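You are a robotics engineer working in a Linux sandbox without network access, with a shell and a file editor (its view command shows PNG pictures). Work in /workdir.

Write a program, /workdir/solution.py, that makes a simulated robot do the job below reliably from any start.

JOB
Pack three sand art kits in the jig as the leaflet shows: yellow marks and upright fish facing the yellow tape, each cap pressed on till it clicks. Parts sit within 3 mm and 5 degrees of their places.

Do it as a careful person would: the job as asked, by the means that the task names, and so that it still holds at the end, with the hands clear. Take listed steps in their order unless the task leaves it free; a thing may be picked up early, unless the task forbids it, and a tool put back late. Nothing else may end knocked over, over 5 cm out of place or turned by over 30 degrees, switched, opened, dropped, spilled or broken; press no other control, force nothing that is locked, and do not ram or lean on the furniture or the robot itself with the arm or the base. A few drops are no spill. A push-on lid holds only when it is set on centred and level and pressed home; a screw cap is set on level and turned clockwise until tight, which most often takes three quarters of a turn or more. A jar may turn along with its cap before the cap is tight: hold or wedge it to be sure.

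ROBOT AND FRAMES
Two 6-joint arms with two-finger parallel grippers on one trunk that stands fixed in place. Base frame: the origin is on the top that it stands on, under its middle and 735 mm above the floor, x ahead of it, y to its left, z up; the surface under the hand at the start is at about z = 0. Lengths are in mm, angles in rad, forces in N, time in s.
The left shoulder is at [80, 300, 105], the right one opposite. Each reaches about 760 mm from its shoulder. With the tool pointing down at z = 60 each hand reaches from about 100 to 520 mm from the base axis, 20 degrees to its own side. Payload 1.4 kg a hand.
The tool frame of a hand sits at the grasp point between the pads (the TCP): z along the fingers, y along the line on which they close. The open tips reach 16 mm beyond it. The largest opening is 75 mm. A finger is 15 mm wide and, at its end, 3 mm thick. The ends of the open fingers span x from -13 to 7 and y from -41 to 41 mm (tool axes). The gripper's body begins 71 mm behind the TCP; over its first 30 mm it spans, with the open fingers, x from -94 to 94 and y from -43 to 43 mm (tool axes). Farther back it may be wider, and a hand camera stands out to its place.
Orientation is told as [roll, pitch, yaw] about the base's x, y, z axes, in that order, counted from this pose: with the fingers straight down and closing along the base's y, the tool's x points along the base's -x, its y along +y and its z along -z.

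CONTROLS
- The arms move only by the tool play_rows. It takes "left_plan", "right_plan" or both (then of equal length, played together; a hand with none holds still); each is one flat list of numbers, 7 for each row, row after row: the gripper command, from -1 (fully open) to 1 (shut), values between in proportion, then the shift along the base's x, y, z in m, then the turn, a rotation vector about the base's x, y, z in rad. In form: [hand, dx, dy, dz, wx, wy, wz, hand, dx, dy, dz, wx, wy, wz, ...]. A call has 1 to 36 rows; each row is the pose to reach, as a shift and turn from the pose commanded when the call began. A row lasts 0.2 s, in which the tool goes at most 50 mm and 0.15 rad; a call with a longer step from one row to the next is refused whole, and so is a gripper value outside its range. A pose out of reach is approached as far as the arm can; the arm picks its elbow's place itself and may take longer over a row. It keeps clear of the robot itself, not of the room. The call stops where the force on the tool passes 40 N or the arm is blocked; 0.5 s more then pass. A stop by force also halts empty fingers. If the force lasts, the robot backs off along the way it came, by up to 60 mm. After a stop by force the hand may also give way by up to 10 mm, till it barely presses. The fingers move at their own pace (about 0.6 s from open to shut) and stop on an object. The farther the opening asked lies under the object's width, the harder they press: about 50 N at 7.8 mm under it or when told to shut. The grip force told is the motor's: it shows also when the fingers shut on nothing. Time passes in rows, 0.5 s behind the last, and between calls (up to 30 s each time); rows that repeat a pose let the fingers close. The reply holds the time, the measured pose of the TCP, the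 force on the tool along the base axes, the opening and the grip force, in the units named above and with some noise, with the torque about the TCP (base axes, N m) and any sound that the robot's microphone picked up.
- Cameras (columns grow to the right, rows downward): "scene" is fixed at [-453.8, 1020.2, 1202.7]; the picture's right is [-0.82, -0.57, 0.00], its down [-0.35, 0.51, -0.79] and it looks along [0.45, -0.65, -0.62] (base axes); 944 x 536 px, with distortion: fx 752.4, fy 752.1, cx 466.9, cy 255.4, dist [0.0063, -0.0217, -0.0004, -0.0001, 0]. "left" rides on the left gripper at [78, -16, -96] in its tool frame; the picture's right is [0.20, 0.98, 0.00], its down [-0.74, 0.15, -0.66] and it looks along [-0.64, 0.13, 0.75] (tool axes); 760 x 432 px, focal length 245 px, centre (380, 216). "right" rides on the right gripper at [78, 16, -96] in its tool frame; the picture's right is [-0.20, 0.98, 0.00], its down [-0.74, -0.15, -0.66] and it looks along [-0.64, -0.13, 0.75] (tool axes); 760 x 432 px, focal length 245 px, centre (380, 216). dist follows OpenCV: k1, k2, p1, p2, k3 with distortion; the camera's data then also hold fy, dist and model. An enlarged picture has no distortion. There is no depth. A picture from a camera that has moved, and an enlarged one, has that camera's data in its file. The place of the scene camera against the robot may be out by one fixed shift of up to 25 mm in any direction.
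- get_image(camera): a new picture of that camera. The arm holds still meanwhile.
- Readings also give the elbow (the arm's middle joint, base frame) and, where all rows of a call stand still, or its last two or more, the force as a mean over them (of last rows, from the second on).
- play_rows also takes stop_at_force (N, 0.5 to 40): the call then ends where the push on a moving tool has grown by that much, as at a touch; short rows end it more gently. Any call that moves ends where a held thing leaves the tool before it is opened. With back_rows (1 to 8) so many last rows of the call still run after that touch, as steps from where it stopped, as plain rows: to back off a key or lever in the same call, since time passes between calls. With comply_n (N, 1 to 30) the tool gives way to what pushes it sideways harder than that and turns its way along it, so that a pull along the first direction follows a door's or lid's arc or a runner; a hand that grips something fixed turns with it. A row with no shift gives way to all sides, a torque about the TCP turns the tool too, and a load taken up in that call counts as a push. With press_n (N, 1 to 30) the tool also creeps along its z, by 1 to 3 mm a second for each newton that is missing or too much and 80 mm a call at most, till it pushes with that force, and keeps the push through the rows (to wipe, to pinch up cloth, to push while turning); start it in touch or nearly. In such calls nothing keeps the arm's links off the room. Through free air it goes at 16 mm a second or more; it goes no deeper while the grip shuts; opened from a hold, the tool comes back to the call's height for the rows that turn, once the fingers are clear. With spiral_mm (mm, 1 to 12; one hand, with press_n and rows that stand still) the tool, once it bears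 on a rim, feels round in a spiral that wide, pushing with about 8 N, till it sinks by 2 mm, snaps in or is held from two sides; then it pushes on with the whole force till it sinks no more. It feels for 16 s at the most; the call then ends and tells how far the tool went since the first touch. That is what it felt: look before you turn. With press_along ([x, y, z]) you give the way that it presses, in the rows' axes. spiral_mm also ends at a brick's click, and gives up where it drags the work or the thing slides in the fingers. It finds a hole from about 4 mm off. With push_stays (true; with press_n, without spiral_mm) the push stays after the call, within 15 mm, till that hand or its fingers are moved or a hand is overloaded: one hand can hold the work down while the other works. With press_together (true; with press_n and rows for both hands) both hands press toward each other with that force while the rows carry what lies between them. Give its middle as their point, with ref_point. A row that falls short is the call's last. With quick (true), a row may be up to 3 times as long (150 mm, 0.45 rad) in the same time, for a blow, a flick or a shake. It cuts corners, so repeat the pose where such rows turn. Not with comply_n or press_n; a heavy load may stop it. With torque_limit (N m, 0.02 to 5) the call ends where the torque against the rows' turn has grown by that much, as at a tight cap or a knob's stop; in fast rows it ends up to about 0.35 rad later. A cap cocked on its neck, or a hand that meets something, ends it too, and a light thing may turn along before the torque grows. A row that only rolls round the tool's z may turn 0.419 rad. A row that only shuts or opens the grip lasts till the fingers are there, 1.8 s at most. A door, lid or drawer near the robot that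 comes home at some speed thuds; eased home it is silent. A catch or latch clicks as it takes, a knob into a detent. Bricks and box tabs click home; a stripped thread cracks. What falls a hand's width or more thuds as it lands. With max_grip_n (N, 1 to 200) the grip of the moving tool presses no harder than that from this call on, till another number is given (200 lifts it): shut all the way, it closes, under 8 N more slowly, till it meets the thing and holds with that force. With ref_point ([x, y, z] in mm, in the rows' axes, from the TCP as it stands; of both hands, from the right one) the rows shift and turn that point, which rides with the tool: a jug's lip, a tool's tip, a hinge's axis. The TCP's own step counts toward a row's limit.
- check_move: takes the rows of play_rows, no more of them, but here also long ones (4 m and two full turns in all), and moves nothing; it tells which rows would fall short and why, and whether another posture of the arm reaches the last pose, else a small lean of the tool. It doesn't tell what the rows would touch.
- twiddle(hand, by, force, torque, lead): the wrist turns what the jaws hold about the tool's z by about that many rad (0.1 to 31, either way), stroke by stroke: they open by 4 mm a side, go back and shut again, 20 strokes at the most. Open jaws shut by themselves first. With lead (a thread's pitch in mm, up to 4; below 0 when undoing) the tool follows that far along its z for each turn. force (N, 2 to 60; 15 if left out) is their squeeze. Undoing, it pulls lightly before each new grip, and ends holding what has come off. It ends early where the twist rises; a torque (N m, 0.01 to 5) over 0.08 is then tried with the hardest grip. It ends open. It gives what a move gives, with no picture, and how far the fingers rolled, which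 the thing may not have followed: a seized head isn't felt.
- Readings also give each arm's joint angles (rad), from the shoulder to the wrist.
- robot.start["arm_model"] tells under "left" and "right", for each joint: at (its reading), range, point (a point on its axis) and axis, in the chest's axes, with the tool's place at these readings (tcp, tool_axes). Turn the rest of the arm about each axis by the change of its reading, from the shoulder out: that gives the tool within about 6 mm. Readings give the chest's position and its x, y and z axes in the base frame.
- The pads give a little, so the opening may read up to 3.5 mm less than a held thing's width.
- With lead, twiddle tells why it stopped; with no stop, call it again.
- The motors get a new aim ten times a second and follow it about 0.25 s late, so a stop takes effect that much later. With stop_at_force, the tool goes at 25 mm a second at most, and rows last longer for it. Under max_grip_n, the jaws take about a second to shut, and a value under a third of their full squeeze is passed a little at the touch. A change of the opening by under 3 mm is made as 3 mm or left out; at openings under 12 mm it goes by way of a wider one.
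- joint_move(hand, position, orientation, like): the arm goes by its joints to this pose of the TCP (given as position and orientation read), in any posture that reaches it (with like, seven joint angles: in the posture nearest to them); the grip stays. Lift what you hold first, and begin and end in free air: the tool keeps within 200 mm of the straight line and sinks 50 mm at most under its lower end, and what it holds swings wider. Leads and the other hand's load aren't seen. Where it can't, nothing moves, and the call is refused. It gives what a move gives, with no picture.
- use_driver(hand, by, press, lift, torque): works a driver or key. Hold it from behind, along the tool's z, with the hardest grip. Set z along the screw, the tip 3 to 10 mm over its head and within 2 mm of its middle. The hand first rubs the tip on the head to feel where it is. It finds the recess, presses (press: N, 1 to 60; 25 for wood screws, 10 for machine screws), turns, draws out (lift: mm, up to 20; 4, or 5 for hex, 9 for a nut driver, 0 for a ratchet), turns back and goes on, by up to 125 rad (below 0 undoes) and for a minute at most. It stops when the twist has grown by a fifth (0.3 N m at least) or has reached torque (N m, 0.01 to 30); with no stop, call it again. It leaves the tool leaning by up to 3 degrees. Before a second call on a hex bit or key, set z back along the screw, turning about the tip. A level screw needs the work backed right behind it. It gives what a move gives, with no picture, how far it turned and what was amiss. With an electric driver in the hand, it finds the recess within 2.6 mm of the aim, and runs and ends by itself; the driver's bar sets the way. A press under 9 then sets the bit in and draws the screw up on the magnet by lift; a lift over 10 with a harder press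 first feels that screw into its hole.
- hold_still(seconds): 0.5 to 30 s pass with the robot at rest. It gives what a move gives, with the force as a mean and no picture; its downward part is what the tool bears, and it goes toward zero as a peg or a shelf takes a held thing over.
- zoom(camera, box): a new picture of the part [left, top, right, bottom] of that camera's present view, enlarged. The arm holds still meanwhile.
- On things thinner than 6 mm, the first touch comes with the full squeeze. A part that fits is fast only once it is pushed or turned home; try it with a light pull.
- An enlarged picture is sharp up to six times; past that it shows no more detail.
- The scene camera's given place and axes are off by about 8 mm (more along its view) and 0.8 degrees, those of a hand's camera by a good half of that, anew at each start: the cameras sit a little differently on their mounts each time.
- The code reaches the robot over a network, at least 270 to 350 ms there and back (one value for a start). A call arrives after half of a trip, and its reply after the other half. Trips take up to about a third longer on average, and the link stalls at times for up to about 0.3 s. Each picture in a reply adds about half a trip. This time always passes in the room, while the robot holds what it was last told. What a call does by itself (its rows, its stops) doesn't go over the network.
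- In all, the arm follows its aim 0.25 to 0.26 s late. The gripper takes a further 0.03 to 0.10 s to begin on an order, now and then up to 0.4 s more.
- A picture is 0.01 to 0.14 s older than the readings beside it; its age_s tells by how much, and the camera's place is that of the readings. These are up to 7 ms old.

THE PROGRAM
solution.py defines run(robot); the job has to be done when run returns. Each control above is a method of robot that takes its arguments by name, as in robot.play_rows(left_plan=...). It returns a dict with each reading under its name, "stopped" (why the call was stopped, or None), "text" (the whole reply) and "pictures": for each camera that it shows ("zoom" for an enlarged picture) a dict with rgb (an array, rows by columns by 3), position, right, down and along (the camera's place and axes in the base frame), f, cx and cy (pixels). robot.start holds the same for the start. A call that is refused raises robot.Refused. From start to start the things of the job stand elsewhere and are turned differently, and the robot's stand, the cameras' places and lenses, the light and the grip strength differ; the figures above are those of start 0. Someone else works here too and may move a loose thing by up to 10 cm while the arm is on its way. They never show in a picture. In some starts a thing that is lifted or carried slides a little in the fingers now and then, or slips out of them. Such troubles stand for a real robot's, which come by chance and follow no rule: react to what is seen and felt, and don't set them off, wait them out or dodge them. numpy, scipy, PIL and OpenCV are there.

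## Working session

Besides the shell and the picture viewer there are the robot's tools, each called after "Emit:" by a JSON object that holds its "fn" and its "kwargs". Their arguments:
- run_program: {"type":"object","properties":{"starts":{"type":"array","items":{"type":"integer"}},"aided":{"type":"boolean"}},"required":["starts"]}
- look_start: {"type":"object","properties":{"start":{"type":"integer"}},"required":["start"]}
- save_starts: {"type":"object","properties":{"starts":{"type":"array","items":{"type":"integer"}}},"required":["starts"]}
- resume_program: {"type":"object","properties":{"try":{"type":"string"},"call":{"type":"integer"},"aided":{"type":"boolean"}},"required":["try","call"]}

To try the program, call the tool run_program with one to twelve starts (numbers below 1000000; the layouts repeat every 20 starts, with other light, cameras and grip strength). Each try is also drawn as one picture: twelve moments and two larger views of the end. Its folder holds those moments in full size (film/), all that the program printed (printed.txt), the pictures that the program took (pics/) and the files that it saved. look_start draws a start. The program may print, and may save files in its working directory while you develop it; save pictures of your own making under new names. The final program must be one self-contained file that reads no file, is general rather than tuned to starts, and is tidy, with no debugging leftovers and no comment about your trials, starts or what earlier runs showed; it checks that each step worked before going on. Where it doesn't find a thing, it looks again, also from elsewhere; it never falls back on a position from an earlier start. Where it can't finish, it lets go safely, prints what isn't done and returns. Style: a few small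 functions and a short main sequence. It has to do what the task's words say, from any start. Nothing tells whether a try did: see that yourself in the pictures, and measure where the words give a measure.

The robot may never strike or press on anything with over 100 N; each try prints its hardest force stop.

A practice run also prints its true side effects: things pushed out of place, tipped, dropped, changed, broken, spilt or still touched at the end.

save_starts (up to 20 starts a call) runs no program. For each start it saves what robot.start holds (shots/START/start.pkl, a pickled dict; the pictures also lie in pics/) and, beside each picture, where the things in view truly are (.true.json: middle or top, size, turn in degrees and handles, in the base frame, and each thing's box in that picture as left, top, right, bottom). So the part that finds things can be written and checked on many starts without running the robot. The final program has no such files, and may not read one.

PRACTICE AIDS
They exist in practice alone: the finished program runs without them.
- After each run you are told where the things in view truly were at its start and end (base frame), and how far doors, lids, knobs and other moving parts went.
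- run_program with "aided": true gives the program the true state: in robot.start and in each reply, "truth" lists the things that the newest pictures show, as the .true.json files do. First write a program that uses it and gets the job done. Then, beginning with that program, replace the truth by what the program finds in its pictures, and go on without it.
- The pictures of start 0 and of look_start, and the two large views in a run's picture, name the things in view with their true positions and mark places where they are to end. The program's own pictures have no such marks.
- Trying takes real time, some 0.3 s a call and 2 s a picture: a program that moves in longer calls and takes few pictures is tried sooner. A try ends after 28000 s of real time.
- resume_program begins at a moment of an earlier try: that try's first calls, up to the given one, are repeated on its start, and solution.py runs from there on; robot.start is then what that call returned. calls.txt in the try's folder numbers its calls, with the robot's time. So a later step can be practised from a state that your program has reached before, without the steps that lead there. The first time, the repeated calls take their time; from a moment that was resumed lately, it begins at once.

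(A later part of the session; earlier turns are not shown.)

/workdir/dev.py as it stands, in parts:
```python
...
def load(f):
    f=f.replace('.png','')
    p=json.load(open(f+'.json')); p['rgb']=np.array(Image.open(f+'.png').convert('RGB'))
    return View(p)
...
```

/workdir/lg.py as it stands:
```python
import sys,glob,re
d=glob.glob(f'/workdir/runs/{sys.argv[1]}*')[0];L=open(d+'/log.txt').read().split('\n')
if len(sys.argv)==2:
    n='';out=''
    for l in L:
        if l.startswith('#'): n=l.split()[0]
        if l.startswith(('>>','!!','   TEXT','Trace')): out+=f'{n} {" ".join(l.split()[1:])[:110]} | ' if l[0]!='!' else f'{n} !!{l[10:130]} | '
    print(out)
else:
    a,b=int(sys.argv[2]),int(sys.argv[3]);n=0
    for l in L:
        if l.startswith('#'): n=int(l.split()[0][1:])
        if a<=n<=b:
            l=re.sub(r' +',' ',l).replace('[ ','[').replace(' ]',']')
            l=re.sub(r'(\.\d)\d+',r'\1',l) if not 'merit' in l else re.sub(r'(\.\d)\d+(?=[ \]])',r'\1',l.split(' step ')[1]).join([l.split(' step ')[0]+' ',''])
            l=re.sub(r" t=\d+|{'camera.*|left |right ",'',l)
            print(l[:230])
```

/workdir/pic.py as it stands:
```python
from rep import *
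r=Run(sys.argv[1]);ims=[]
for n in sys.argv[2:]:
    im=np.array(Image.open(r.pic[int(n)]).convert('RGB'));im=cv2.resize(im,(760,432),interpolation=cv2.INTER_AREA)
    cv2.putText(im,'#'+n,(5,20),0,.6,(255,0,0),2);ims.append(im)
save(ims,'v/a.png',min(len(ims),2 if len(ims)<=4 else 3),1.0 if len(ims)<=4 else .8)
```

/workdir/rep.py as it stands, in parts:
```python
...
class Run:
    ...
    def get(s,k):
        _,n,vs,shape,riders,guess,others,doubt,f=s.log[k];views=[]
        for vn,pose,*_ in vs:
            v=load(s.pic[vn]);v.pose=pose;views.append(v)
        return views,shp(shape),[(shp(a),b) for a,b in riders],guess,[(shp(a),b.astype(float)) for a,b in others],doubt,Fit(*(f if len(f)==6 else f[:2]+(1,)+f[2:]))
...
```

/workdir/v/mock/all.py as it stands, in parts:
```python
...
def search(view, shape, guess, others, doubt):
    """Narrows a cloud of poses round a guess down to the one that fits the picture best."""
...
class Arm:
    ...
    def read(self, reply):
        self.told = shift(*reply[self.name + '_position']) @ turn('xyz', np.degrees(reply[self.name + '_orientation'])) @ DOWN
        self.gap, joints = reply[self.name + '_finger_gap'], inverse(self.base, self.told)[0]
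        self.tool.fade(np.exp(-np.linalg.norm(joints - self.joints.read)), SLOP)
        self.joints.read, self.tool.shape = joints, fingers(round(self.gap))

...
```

View /workdir/runs/013_start2/film.png

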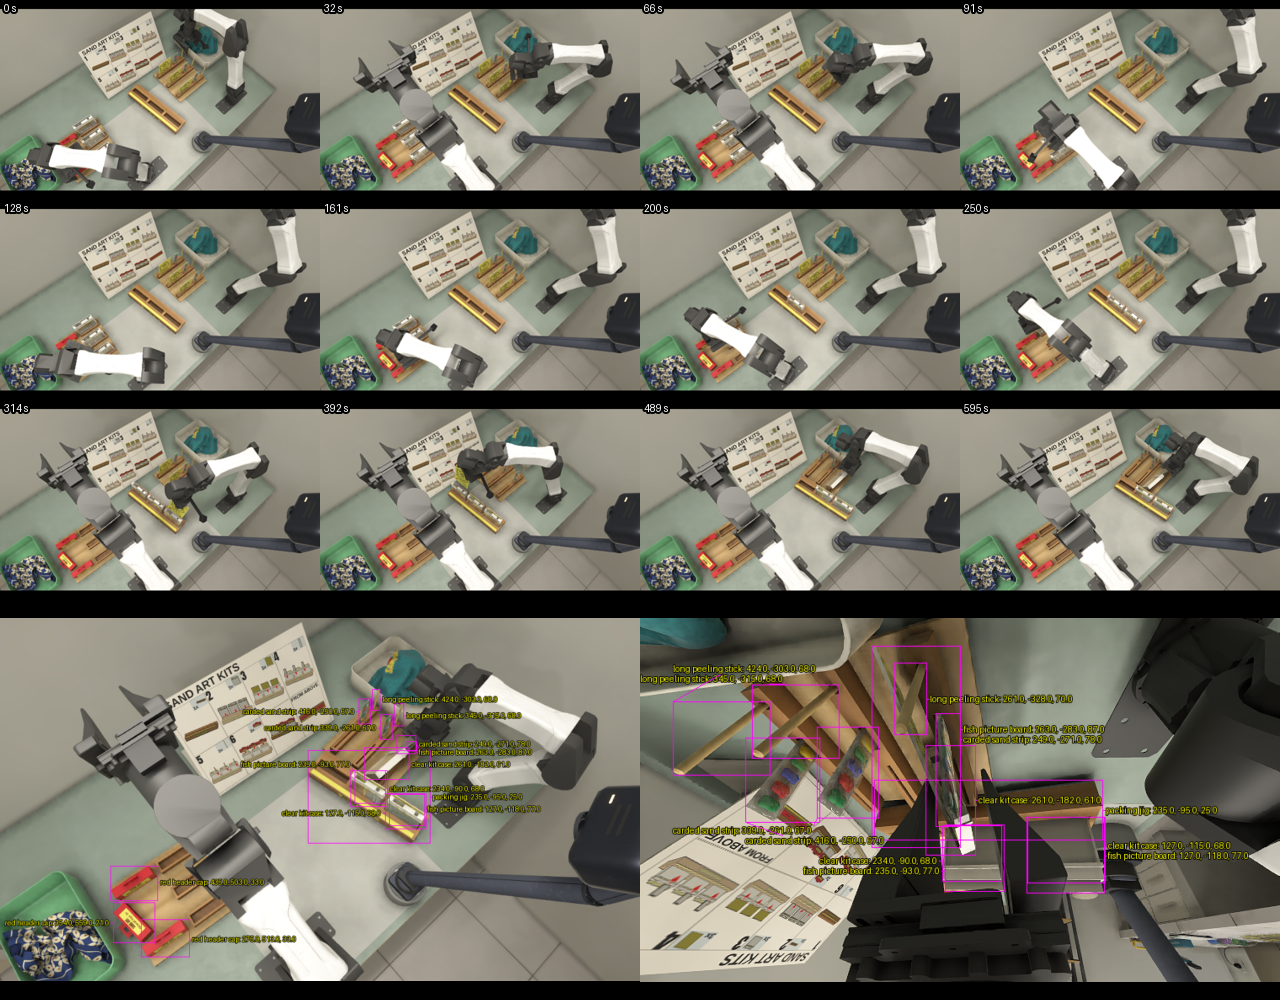

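```bash
cd /workdir && cat > pk.py <<'E'
import sys,glob,re
for d in sorted(sum([glob.glob(f'/workdir/runs/{a}*') for a in sys.argv[1:]],[])):
    L=open(d+'/log.txt').read().split('\n');n='';print('==',d[14:],end='')
    for l in L:
        if l.startswith('#'): n=l.split()[0]
        f=lambda s:re.sub(r' +',' ',re.sub(r'(\.\d)\d+',r'\1',s)).replace('[ ','[').replace(' ]',']')
        if l.startswith('>> put'): print('\n',n,*l.split()[2:4],end=': ')
        if l.startswith('      poke'): print('P',f(re.search(r'\[.*?\]',l).group()),end=' ')
        if l.startswith('      lag'): print(f(re.search(r'\[.*?\]',l).group()).split()[-1][:-1],end=' ')
        if l.startswith('!!'): print(n,l[10:50],end=' ')
    print()
E
python pk.py 013_start1 013_start2 013_start5
```

```text
== 013_start1
 #68 left case: P [0.4 0.4 -0.0] -0.3 1.5 
 #102 left case: P [0.3 0.2 0.1] -1.4 1.3 
 #136 left case: P [0.6 0.7 0.5] -0.2 1.0 
 #170 left board: P [0.3 -0.0 -1.5] -0.3 2.7 
 #203 left board: P [0.2 0.8 -0.1] -0.5 
 #268 right board: P [0.2 -0.8 -1.6] 0.4 0.3 
 #302 left strip: P [0.6 0.5 -0.0] 0.8 
 #335 right strip: P [0.7 0.7 -2.1] 0.6 
 #400 right strip: P [24.3 1.2 13.5] P [9.0 1.1 17.9] P [7.6 -0.7 15.6] P [9.1 1.2 15.8] P [9.2 0.3 16.0] P [6.1 0.6 13.6] P [1.2 1.1 9.7] P [8.5 0.6 15.0] P [0.5 1.4 8.0] #445  a strip would not go in 
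 #455 right strip: P [12.4 0.2 16.3] P [11.0 1.3 19.7] P [9.3 1.9 16.2] P [10.3 0.7 18.0] P [10.2 1.4 17.6] P [12.1 2.1 21.3] P [7.7 1.2 15.3] P [14.0 1.4 21.6] P [7.5 1.5 12.7] #500  a strip would not go in 
 #516 right strip: P [13.9 2.2 12.3] P [5.6 1.5 19.4] P [7.1 1.6 16.3] P [4.8 2.5 17.6] P [6.0 2.5 17.2] P [7.5 1.9 18.9] P [3.4 4.3 13.5] P [6.9 1.1 19.7] P [4.3 2.6 12.4] #561  a strip would not go in 
 #571 right strip: #580  stopped in row 3 (right hand): the forc 
== 013_start2
 #67 left case: P [-0.4 -0.4 2.3] -3.0 1.7 
 #99 left case: P [-0.0 -0.0 0.3] -2.0 1.2 
 #131 left case: P [-0.1 -0.4 1.2] -0.4 1.7 
 #165 right board: P [0.7 -0.1 1.9] -1.2 3.3 
 #198 right board: P [-0.3 -0.4 -0.4] 0.0 0.8 
 #231 right board: P [-0.5 -2.4 4.2] 16.4 36.8 34.3 #251  the holder of a strip is not where it w #252  stopped in row 7 (right hand): the held #277  the fingers missed a strip #315  the fingers missed a strip 
== 013_start5
 #68 left case: P [-0.2 -0.8 1.1] 0.8 0.2 
 #100 left case: P [-0.7 -0.9 -0.7] -1.1 1.0 
 #133 left case: P [-0.3 -0.7 -0.0] 0.2 1.7 
 #166 left board: P [0.5 -1.1 -0.1] -1.6 2.5 
 #200 right board: P [-0.0 0.9 1.6] 0.8 1.7 
 #234 left board: P [-0.8 0.0 -0.2] -1. 2.8 
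 #268 right strip: P [0.3 0.7 1.1] 0.2 1.1 
 #302 left strip: P [-0.0 -0.6 0.1] -1.1 1.6 
 #335 left strip: P [0.4 0.1 -0.4] -0.8 
 #368 right stick: P [0.0 0.0 1.3] -0.0 0.9 
 #401 right stick: P [-0.6 0.1 1.7] -1.2 4.8 
 #435 left stick: P [1.0 3.0 3.2] -1.9 1.5 
 #466 left cap: P [0.1 0.5 0.7] 0.9 -1.7 
 #516 right cap: P [-2.0 -0.1 8.3] P [-1.2 1.3 8.6] P [-0.8 -0.5 4.8] 1.7 0.6 #544  a cap did not click 
 #557 right cap: #558  a part slipped out of the fingers #595  something of the job is not to be seen #631  something of the job is not to be seen 
```

```bash
cd /workdir && python lg.py 013_start1 366 418 | cut -c1-170; echo; python lg.py 013_start5 516 560 | cut -c1-190
```

```text
#366 get_image 
 fit[953] RACK merit 0.63 n 300 sh 0.65 [0.4 0.0 -0.6 -0.2 -0.2 0.2] sd [2.1 1.9 1.1 0.4 0.4 0.8]
#367 rows=2 d=[0.0 -0.1 15.3] p=[375.8 -207.5 132.6] f=[-3.1 -0.5 -1.2] gap=4.8 
>> hand_over strip 312
#368 rows=21 d=[-53.3 233. 346.3] p=[325.9 26.4 477.7] f=[2.2 0.8 1.1] gap=4.8 
#369 zoom 
 fit[959] STRIP merit 0.46 n 238 sh 0.80 [-0.7 1.4 -1.1 1.0 0.6 -0.3] sd [1.2 0.7 0.8 0.6 0.8 0.6]
 fit[960] STRIP merit 0.28 n 198 sh 0.66 [7.5 0.3 10.0 0.2 -7.9 -0.0] sd [9.6 0.3 6.8 0.2 7. 0.2]
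>> take strip STRIP[322. 96. 479.] 312 
#370 rows=1 d=[0. 0. 0.] p=[362.9 294.8 622.5] f=[-0.3 -0.4 0.8] gap=33.8 {'max_grip_n': 200} 
#371 rows=19 d=[-80.6 -148.8 -136.3] p=[282.4 145.1 489.7] f=[0.4 0.1 1.2] gap=33.8 
#372 get_image 
 fit[966] fingers merit 0.52 n 100 sh 0.87 [0.6 -2.3 -0.4 -0.3 -0.0 0.0] sd [2.4 2.2 2.1 0.7 0.7 0.7]
#373 zoom 
 fit[968] STRIP merit 0.41 n 273 sh 0.85 [-1.5 0.5 -0.2 1.0 -0.4 -0.0] sd [2.2 1.1 1.9 0.7 0.9 0.8]
 fit[969] STRIP merit 0.52 n 226 sh 0.79 [-0.9 -0.9 13.4 -0.0 -1.6 -2.0] sd [9.9 1.1 7.1 0.7 7.0 0.8]
#374 rows=2 d=[10.6 -21.2 -8.5] p=[290.8 124.4 481.1] f=[0.3 0.7 0.7] gap=33.8 
#375 zoom 
 fit[973] STRIP merit 0.42 n 279 sh 0.86 [-0.1 -1.3 0.8 -0.2 -0.1 -0.6] sd [1.8 0.8 1.4 0.3 0.9 0.4]
 fit[974] STRIP merit 0.41 n 225 sh 0.75 [-7.9 -0.9 24.5 -0.1 7.8 -1.1] sd [9.9 0.9 7.0 0.4 7.0 0.6]
#376 rows=2 d=[13.5 -23.4 0.2] p=[304.9 101.4 479.2] f=[0.1 0.6 -0.3] gap=33.8 
#377 zoom 
 fit[978] STRIP merit 0.45 n 291 sh 0.86 [0.3 -1.6 1.6 -0.9 -0.1 0.2] sd [1.7 0.7 1.2 0.3 0.8 0.4]
#378 rows=1 d=[2.2 -7.3 3.4] p=[307. 94.3 483.1] f=[-1. 0.8 -3.1] gap=33.8 
#379 rows=1 d=[1.8 -3.6 -0.7] p=[309.1 90.3 482.] f=[0. 0.2 0.5] gap=33.8 
#380 rows=1 d=[0. 0. 0.] p=[310.3 89.8 482.6] f=[0.2 1.3 0.2] gap=4.8 {'max_grip_n': 30} 
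#381 rows=1 d=[0. 0. 0.] p=[325.2 26.8 479.2] f=[0.9 -0.8 0.1] gap=33.8 {'max_grip_n': 200} 
#382 rows=6 d=[-13.5 -88.4 0.4] p=[310. -61.5 482.4] f=[2.4 0.2 1.9] gap=33.8 
>> hand_over strip 21
#383 rows=21 d=[51.8 -235.6 140.3] p=[363.3 -296.1 621.4] f=[-0.3 1.4 -3.1] gap=33.8 
#384 rows=15 d=[-87.0 -47.6 -21.9] p=[224.6 41.2 458.8] f=[1.7 1.1 1.2] gap=4.8 
#385 rows=14 d=[-78.8 -11.9 66.5] p=[145.9 28.8 525.9] f=[1.4 -0.3 3.] gap=4.8 
#386 zoom 
 fit[996] STRIP merit 0.73 n 148 sh 0.87 [0.0 0.3 0.1 0.1 -0.2 -0.6] sd [0.8 0.3 0.8 0.6 0.8 0.6]
>> take strip STRIP[148. 33. 528.] 21 
#387 rows=1 d=[0. 0. 0.] p=[362.3 -296.4 622.5] f=[-1.1 0.3 -0.7] gap=33.8 {'max_grip_n': 200} 
#388 rows=19 d=[-228.4 171.9 -89.7] p=[135.1 -126.8 532.] f=[0.2 0. -0.3] gap=33.8 
#389 get_image 
 fit[1002] fingers merit 0.38 n 129 sh 0.77 [0.6 -4.9 0.5 -0.5 -0.1 -0.0] sd [2.8 2.5 2.2 0.7 0.7 0.7]
#390 zoom 
 fit[1004] STRIP merit 0.12 n 300 sh 0.93 [0.1 0.0 1.6 1.2 0.4 0.4] sd [1.9 0.7 2.0 0.7 1.0 0.8]
 fit[1005] STRIP merit 0.44 n 300 sh 0.89 [6.1 -1.1 22.8 0.3 -5.5 0.5] sd [5.7 0.7 7.1 0.7 7.0 0.7]
#391 rows=1 d=[2.2 6.6 -5.4] p=[134.3 -120.2 527.7] f=[1. -1.4 0.9] gap=33.8 
#392 zoom 
 fit[1009] STRIP merit 0.31 n 300 sh 0.99 [2.7 -1.1 -2.1 -0.1 -0.5 0.1] sd [3.3 1.3 4.1 0.5 3.3 0.4]
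 fit[1010] STRIP merit 0.35 n 300 sh 1.00 [5.8 -1.4 -1.3 0.5 5.7 0.3] sd [5.6 1.3 7.1 0.6 7.0 0.5]
#393 rows=5 d=[23.9 62.8 -3.8] p=[157.1 -59.3 524.8] f=[0.7 -1.2 0.8] gap=33.8 
#394 zoom 
 fit[1014] STRIP merit -0.08 n 300 sh 0.96 [3.3 -0.1 -2.8 0.3 3.8 0.8] sd [2.3 1.5 2.7 0.5 2.4 0.5]
#395 rows=1 d=[2.6 7.7 -0.1] p=[159.7 -51.3 523.5] f=[0.2 -0.8 0.5] gap=33.8 
#396 rows=1 d=[1.2 3.5 1.1] p=[162.7 -45.9 522.1] f=[-0.7 -0.2 -2.7] gap=33.8 
#397 rows=1 d=[0. 0. 0.] p=[162.9 -45.8 524.1] f=[0.3 0. 0.7] gap=4.8 {'max_grip_n': 30} 
#398 rows=1 d=[0. 0. 0.] p=[144.9 29.4 525.6] f=[0.1 0.1 0.] gap=33.8 {'max_grip_n': 200} 
#399 rows=4 d=[7.8 53.6 -2.8] p=[152.3 82.4 525.6] f=[-0.3 -0.5 2.1] gap=33.8 
#400 rows=18 d=[210.3 212.2 97.9] p=[361.7 293.6 620.4] f=[-1.2 0.1 -2.7] gap=33.8 
>> put strip 
#401 rows=15 d=[88.2 163.4 -310.3] p=[251.8 116.7 214.8] f=[-1.6 -4.8 -0.3] gap=4.8 
#402 get_image 
 fit[1030] TRAY merit 0.79 n 300 sh 0.78 [-0.3 1.0 2.6 -0.1 0.3 -0.2] sd [2.7 4.2 3.4 0.5 0.5 0.6]
 fit[1031] CASE merit 0.76 n 300 sh 0.77 [-0.3 -0.7 0.6 -0.0 0.0 0.4] sd [1.6 1.6 1.1 0.4 0.3 0.4]
 fit[1032] STRIP merit 0.68 n 81 sh 0.69 [0.0 -0.2 -0.0 -0.2 0.0 -0.1] sd [1.1 0.7 0.8 0.6 0.8 0.6]
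 fit[1033] STRIP merit 0.72 n 82 sh 0.74 [-2.0 -0.0 -4.1 -0.0 2.4 -0.0] sd [8.9 0.2 6.7 0.2 7. 0.2]
#403 rows=3 d=[0.9 3.3 -19.4] p=[251.6 118.7 200.1] f=[0.5 1.4 4.7] gap=4.8 
#404 zoom 
 fit[1037] CASE merit 0.71 n 300 sh 0.67 [-0.7 -0.1 0.8 -0.1 0.2 -0.0] sd [1.4 1.2 1.0 0.4 0.3 0.3]
 fit[1038] STRIP merit 0.65 n 164 sh 0.48 [-0.3 -0.1 -0.3 -0.1 0.2 -0.8] sd [1.0 0.4 0.8 0.3 0.7 0.5]
 fit[1039] STRIP merit 0.68 n 175 sh 0.51 [0.1 -0.1 -5.4 -0.0 0.9 -0.2] sd [8.9 0.2 6.7 0.2 7. 0.2]
#405 rows=2 d=[1.3 2.4 -10.5] p=[252.1 119.2 199.2] f=[0.3 0.2 5.4] gap=4.8 
#406 zoom 
 fit[1043] CASE merit 0.68 n 300 sh 0.67 [-0.8 -0.7 -0.0 -0.1 0.1 -0.0] sd [1.0 0.9 0.6 0.3 0.2 0.2]
 fit[1044] STRIP merit 0.63 n 162 sh 0.48 [-0.0 -0.2 -0.0 -0.2 0.0 -0.1] sd [0.7 0.2 0.7 0.2 0.6 0.3]
 fit[1045] STRIP merit 0.67 n 166 sh 0.50 [-1.6 -0.0 -1.5 -0.0 2.2 -0.0] sd [8.9 0.3 6.7 0.2 7. 0.2]
#407 rows=2 d=[1.0 2.2 -13.5] p=[255. 124.7 197.2] f=[-0.1 -2.1 5.1] gap=4.8 
#408 zoom 
 fit[1049] CASE merit 0.63 n 300 sh 0.67 [-0.9 0.0 -0.2 -0.0 0.2 0.] sd [0.8 0.7 0.5 0.2 0.2 0.2]
 fit[1050] STRIP merit 0.26 n 157 sh 0.48 [-0.0 -0.2 -0.0 -0.0 -0.0 -0.1] sd [0.6 0.1 0.7 0.1 0.6 0.2]
 fit[1051] STRIP merit 0.62 n 164 sh 0.47 [-6.1 -0.1 1.6 -0.1 6.7 0.0] sd [8.9 0.3 6.7 0.2 7. 0.2]
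#409 rows=4 d=[-2.0 -3.3 -15.0] p=[259.5 135. 192.5] f=[1. 0.7 6.7] gap=4.8 
#410 rows=6 d=[-6.2 -12.6 -14.7] p=[260. 136.1 190.8] f=[0. 0.5 8.4] gap=4.8 
#411 rows=7 d=[-5.0 -10.0 -22.5] p=[263.2 143.2 180.7] f=[1.1 2.2 9.3] gap=4.9 
 poke 0 0 lag in seat frame [24.3 1.2 13.5] lead [-21.5 -44.6 -35.8]
#412 rows=3 d=[21.5 44.6 41.8] p=[270.7 156.5 173.7] f=[-0.2 -3.1 0.6] gap=4.8 
#413 rows=11 d=[-18.9 -36.5 6.9] p=[256.3 128.6 189.8] f=[1.9 2.3 4.6] gap=4.8 
#414 rows=5 d=[-4.2 -7.8 -13.3] p=[253.3 124.4 188.7] f=[1.4 1.8 6.1] gap=4.8 
#415 rows=6 d=[0.4 -0.0 -21.5] p=[255.5 129.7 184.3] f=[0.1 -0.8 8.] gap=4.8 
 poke 2.5 0 lag in seat frame [9.0 1.1 17.9] lead [-15.1 -30.9 -25.5]
#416 rows=3 d=[15.1 30.9 31.5] p=[260.6 140.3 180.7] f=[-0.9 -3. 1.] gap=4.8 
#417 rows=5 d=[-6.4 -15.8 0.5] p=[256.9 131.5 185.9] f=[2.5 4.1 5.4] gap=4.8 
#418 rows=3 d=[-2.4 -6.3 -8.6] p=[256.3 130.4 185.7] f=[0.6 -0.8 3.1] gap=4.8 

#516 rows=17 d=[185.0 197.9 403.0] p=[363.4 296.8 630.8] f=[-0.9 0.5 -2.1] gap=46.2 
>> put cap 
#517 rows=11 d=[46.4 20.9 -37.2] p=[278.4 27. 177.] f=[-0.5 -0.3 -0.3] gap=24.1 
#518 get_image 
 fit[1281] JIG merit 0.80 n 264 sh 0.39 [-1.0 -0.6 1.3 -0.0 0.6 -0.0] sd [2.2 2.5 1.8 0.5 0.5 0.5]
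 fit[1282] CASE merit 0.66 n 217 sh 0.67 [0.2 -0.0 0.2 0.2 0.0 0.0] sd [0.7 0.7 0.9 0.4 0.3 0.3]
 fit[1283] CAP merit 0.82 n 149 sh 0.70 [0.6 -0.3 -0.0 -0.3 -0.7 0.0] sd [0.9 0.5 0.9 0.6 0.8 0.6]
#519 rows=3 d=[-2.1 0.8 -17.1] p=[276.7 29.4 158.6] f=[0.5 0.5 0.8] gap=24.1 
#520 zoom 
 fit[1287] CASE merit 0.39 n 166 sh 0.39 [0.1 -1.0 -0.2 -0.2 0.0 0.0] sd [1.1 1.0 0.9 0.3 0.3 0.3]
 fit[1288] CAP merit 0.73 n 287 sh 0.70 [0.9 -0. 0.1 -0.2 -1.1 0.3] sd [0.5 0.3 0.5 0.4 0.4 0.3]
#521 rows=1 d=[-0.6 -1.7 -5.4] p=[275.2 27.4 152.4] f=[1.6 1.7 1.2] gap=24.1 
#522 zoom 
 fit[1292] CASE merit 0.62 n 101 sh 0.31 [-0.3 -0.2 -0.0 -0.0 0.0 0.0] sd [0.9 0.7 0.8 0.3 0.3 0.3]
 fit[1293] CAP merit 0.76 n 254 sh 0.70 [0.0 -0.1 -0.0 -0.1 -0.1 0.0] sd [0.3 0.2 0.3 0.2 0.2 0.2]
#523 rows=1 d=[0.9 0.6 -3.2] p=[276. 27.9 151.2] f=[0.7 0.5 -0.1] gap=24.1 
#524 zoom 
 fit[1297] CASE merit 0.59 n 106 sh 0.33 [-0.0 -0.1 -0.1 -0.0 -0. 0.0] sd [0.8 0.6 0.7 0.2 0.3 0.3]
 fit[1298] CAP merit 0.72 n 288 sh 0.70 [0.0 -0.0 -0.0 -0.0 -0.0 0.0] sd [0.2 0.2 0.2 0.2 0.2 0.1]
#525 rows=2 d=[0.1 0.3 -4.1] p=[277.1 27.5 148.6] f=[1.9 2.5 1.] gap=24.1 
#526 rows=2 d=[-0.7 1.0 -5.4] p=[276.5 28.3 143.3] f=[0.6 1.8 0.6] gap=24.1 
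#527 rows=3 d=[0.3 1.0 -9.4] p=[276.6 31. 141.4] f=[-1.2 -3.2 2.3] gap=24.1 
 poke 0 0 lag in seat frame [-2.0 -0.1 8.3] lead [-0.8 -0.6 -9.2]
#528 rows=3 d=[0.8 0.6 15.2] p=[277.2 30.2 145.9] f=[-0.5 -1.1 -0.8] gap=24.1 
#529 rows=2 d=[-0.9 -4.3 1.1] p=[275.3 26.9 146.1] f=[0.7 0.8 1.3] gap=24.1 
#530 rows=1 d=[1.1 -0.7 -3.0] p=[275.9 26.4 143.4] f=[1. 1.6 0.6] gap=24.1 
#531 rows=3 d=[1.0 0.6 -9.5] p=[277.9 27.8 141.6] f=[0.9 2.3 4.1] gap=24.1 
 poke 2.5 0 lag in seat frame [-1.2 1.3 8.6] lead [-0.1 -1.3 -5.7]
#532 rows=3 d=[0.1 1.3 11.7] p=[276.9 27.7 146.8] f=[-2. -2.3 0.] gap=24.1 
#533 rows=1 d=[-0.5 3.1 0.5] p=[277.3 30. 147.9] f=[-0.8 -1.6 -0.3] gap=24.1 
#534 rows=2 d=[-0.8 1.1 -4.5] p=[278.3 31.1 141.8] f=[1.4 3. 1.1] gap=24.1 
#535 rows=2 d=[-1.2 0.8 -7.7] p=[276.4 32.6 138.5] f=[0.5 0.2 0.7] gap=24.1 
 poke -2.5 0 lag in seat frame [-0.8 -0.5 4.8] lead [-1.1 0.3 -2.5]
#536 rows=2 d=[0.8 -0.2 -8.4] p=[275.5 32.9 131.5] f=[-2.3 -3.3 0.5] gap=24.1 
 lag 14.4 [-1.7 0.8 1.7] lead [0.5 -0.2 -3.9]
#537 rows=3 d=[-0. -0. -7.] p=[275.8 32.8 130.8] f=[-0.7 -1. 6.] gap=24.1 
#538 rows=3 d=[-0. -0. -7.] p=[275.8 32.7 129.8] f=[0.4 -0.3 9.2] gap=24.1 
#539 rows=3 d=[-0. -0. -7.] p=[275.3 33.2 129.9] f=[0.3 0.1 11.8] gap=23.7 
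#540 rows=3 d=[-0. -0. -7.] p=[276.3 32.8 129.4] f=[-0.4 0. 13.1] gap=23.7 
#541 rows=3 d=[-0. -0. -7.] p=[277.4 32.8 128.7] f=[-0.7 -1.1 16.7] gap=23.7 
#542 rows=3 d=[-0. -0. -7.] p=[276.9 33.9 128.] f=[-0.8 -2.2 18.4] gap=24.1 
 lag [0.6 3.2 0.6] lead [-0.8 -1.2 -42.4]
#543 rows=5 d=[0.8 1.2 42.4] p=[276.7 34.2 131.7] f=[-1.1 -2.5 0.4] gap=23.7 
#544 rows=5 d=[-0.7 -4.0 28.7] p=[276.1 29.3 153.6] f=[-0.9 1. -0.5] gap=23.7 
!! SETBACK a cap did not click
>> take_stock cap
#545 rows=19 d=[87.3 -327.9 464.1] p=[365.7 -297.9 617.7] f=[-0.4 0.8 -3.4] gap=23.7 
#546 rows=21 d=[-119.9 -130.5 -389.3] p=[244.8 166.6 245.5] f=[1. 0.1 2.4] gap=46.2 
#547 get_image 
 fit[1344] JIG merit 0.75 n 300 sh 0.95 [0.1 0.0 -0.1 0.0 -0.0 0.2] sd [2.7 2.7 1.3 0.5 0.5 0.5]
 fit[1345] TRAY merit 0.78 n 182 sh 0.30 [0.9 -0.3 -1.9 -0.1 -0.2 -0.0] sd [1.3 2.0 2.0 0.3 0.2 0.4]
 fit[1346] fingers merit 0.89 n 187 sh 0.57 [0.0 -0.0 -0.0 -0.0 -0.0 -0.0] sd [0.1 0.0 0.1 0.0 0.0 0.1]
 find JIG True [(0.7, 1350), (0.7, 1347), (0.4, 1348), (0.1, 1351)] [274.3 173.1 0.] -89.8 [0. 0. 1.]
#548 rows=21 d=[116.6 131.5 386.1] p=[360.3 298. 627.6] f=[-0.8 -1. -3.9] gap=46.2 
#549 rows=19 d=[-134.6 190.6 -421.9] p=[232.7 -108. 199.8] f=[1.9 0.6 1.4] gap=23.7 
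#550 get_image 
 fit[1362] RACK merit 0.80 n 300 sh 0.81 [-1.8 -0.4 -0.1 -0.3 0.0 0.1] sd [2.8 2.7 1.5 0.5 0.5 0.6]
 fit[1363] fingers merit 0.68 n 292 sh 0.66 [0.0 0.0 0.1 0.0 -0.0 0.0] sd [0.1 0.1 0.2 0.1 0.1 0.1]
 find RACK True [(0.7, 1370), (0.6, 1372), (0.5, 1364), (0.4, 1365)] [295.7 -133.3 0.] -89.7 [0. 0. 1.]
#551 rows=19 d=[131.0 -190.5 417.7] p=[363.4 -296.1 611.4] f=[-0.1 1.1 -3.4] gap=23.7 
#552 rows=17 d=[-170.1 193.3 -449.6] p=[190.2 494.7 183.6] f=[2. 0.6 0.7] gap=46.2 
#553 get_image 
 fit[1379] JIG merit 0.89 n 298 sh 0.91 [-1.1 0.4 -1.7 -0.0 0.1 -0.0] sd [2.6 3.7 3.1 0.5 0.5 0.6]
 fit[1380] TRAY merit 0.84 n 300 sh 0.90 [-2.0 -1.2 -0.1 -0.5 0.0 0.1] sd [1.5 1.6 1.2 0.3 0.1 0.3]
 fit[1381] fingers merit 0.89 n 182 sh 0.57 [0.0 -0.0 -0.0 -0.0 -0.0 -0.0] sd [0.1 0.0 0.1 0.0 0.0 0.1]
 find TRAY True [(0.8, 1387), (0.8, 1384), (0.8, 1383), (0.8, 1382)] [292.7 488.6 0.] -89.9 [0. 0. 1.]
#554 rows=2 d=[14.9 30.4 68.1] p=[205.8 523.6 248.3] f=[0. 0.7 1.5] gap=46.2 
#555 get_image 
 fit[1395] JIG merit 0.80 n 300 sh 1.00 [-0.9 -1.7 -2.4 -0.1 0.2 -0.0] sd [2.1 3.0 2.5 0.4 0.3 0.4]
 fit[1396] TRAY merit 0.83 n 300 sh 0.87 [0.4 -0.2 -0.3 -0.1 -0.0 0.0] sd [1.3 1.5 0.9 0.2 0.1 0.3]
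 fit[1397] fingers merit 0.89 n 186 sh 0.57 [0.0 -0.0 0.0 -0.0 -0.0 -0.0] sd [0.1 0.0 0.1 0.0 0.0 0.1]
#556 zoom 
 find CAP True [(0.9, 1400), (0.9, 1399), (0.7, 1401), (0.7, 1402)] [333.2 577.8 22.0] -105.4 [0. 1. -0.0]
#557 rows=18 d=[155.7 -224.9 383.3] p=[360.5 299.7 629.8] f=[-0.8 -0.5 -1.6] gap=46.2 
>> put cap 
#558 rows=18 d=[-87.0 325.6 -431.5] p=[329.9 5.5 234.4] f=[-0.8 1.1 0.5] gap=0.7 {'stopped': 'stopped in row 16 (hand): the held thing the tool; the commanded pose is now the measured one', 
 TEXT heard: thud | stopped in row 16 (hand): the held thing the tool; the commanded pose is now the measured one
!! SETBACK a part slipped out of the fingers
>> take_stock cap
#559 rows=16 d=[33.8 -303.5 383.1] p=[364.6 -296.8 612.8] f=[0.7 -0.5 2.9] gap=0.7 
#560 rows=13 d=[19.5 -86.5 -271.5] p=[380.1 213.1 361.3] f=[-0.3 -0.9 -1.4] gap=46.2 
```

```bash
cd /workdir && python rep.py 013_start1 959 968 973 996 1004 1005 1009 1032 1038
```

```text
(no output)
```

View /workdir/v/a.png

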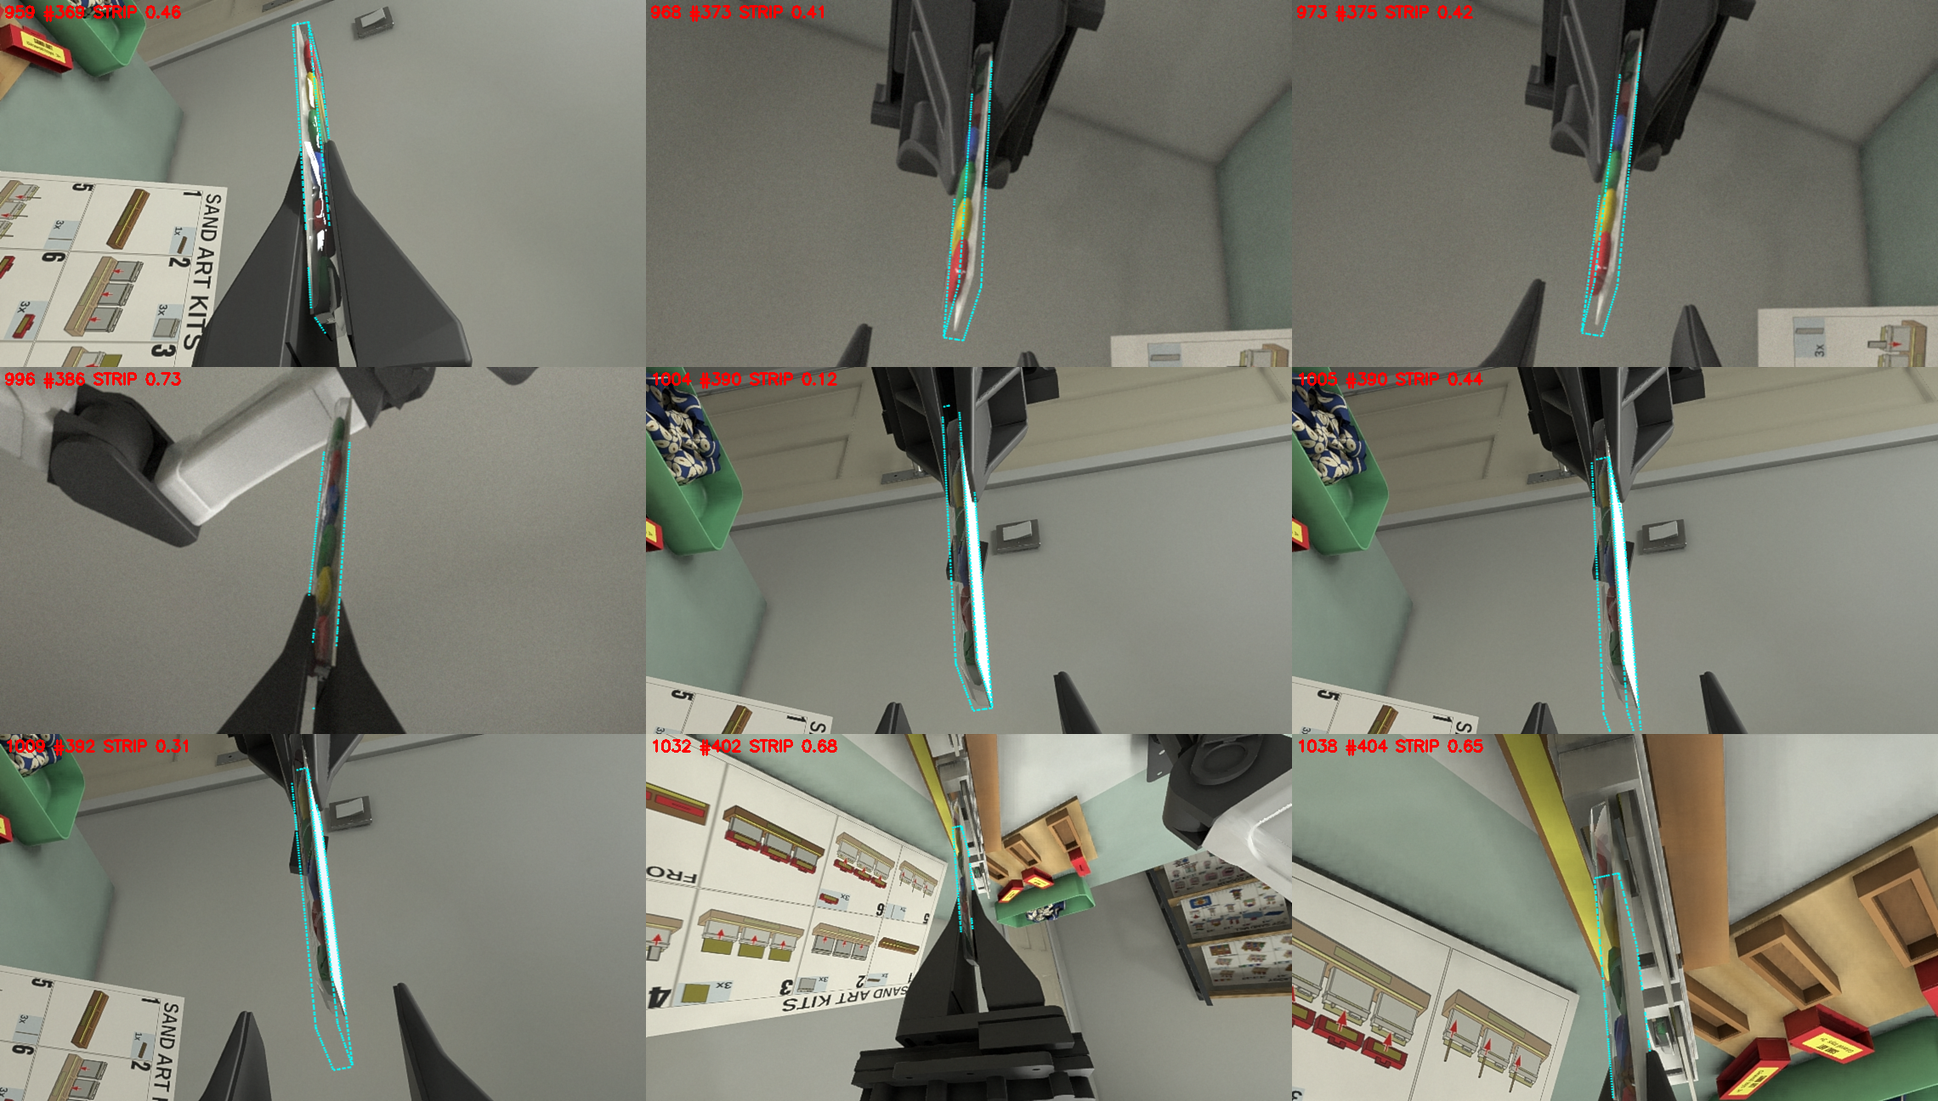

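```bash
cd /workdir && python pic.py 013_start5 518 524 547 550 561; sed -n 556,562p runs/013_start5/calls.txt | cut -c1-300; python - <<'E'
import pickle,numpy as np
L=pickle.load(open('/workdir/runs/013_start5/log.pkl','rb'))
for l in L:
    if l[0]=='truth' and l[1] in (518,524,547,550,553,561,562):
        print(l[1],[(t.get('middle',t.get('centre')),t.get('turn',t.get('yaw')),t.get('tilt')) for t in (l[2] if isinstance(l[2],list) else l[2]['things']) if 'cap' in t['name']])
E
```

```text
556 898.3 s zoom
557 905.1 s play_rows
558 909.3 s play_rows
559 913.4 s play_rows
560 917.1 s play_rows
561 920.6 s play_rows
562 921.0 s get_image
518 [([275.0, 181.0, 128.0], 90.0, 0), ([312.0, 591.0, 21.0], -105.0, 90), ([274.0, 66.0, 177.0], -90.0, 4)]
524 [([275.0, 181.0, 128.0], 90.0, 0), ([312.0, 591.0, 21.0], -105.0, 90), ([273.0, 66.0, 151.0], -91.0, 3)]
547 [([275.0, 181.0, 128.0], 90.0, 0), ([312.0, 591.0, 21.0], -105.0, 90), ([352.0, -297.0, 659.0], -4.0, 93)]
550 [([275.0, 181.0, 128.0], 90.0, 0), ([312.0, 591.0, 21.0], -105.0, 90), ([250.0, -129.0, 192.0], 126.0, 27)]
553 [([275.0, 181.0, 128.0], 90.0, 0), ([312.0, 591.0, 21.0], -105.0, 90), ([350.0, -295.0, 653.0], 8.0, 93)]
561 [([275.0, 181.0, 128.0], 90.0, 0), ([312.0, 591.0, 21.0], -105.0, 90), ([337.0, -151.0, 21.0], -89.0, 90)]
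562 [([275.0, 181.0, 128.0], 90.0, 0), ([312.0, 591.0, 21.0], -105.0, 90), ([337.0, -151.0, 21.0], -89.0, 90)]Traceback (most recent call last):
  File "/workdir/pic.py", line 4, in <module>
    im=np.array(Image.open(r.pic[int(n)]).convert('RGB'));im=cv2.resize(im,(760,432),interpolation=cv2.INTER_AREA)
                           ~~~~~^^^^^^^^
KeyError: 561
```

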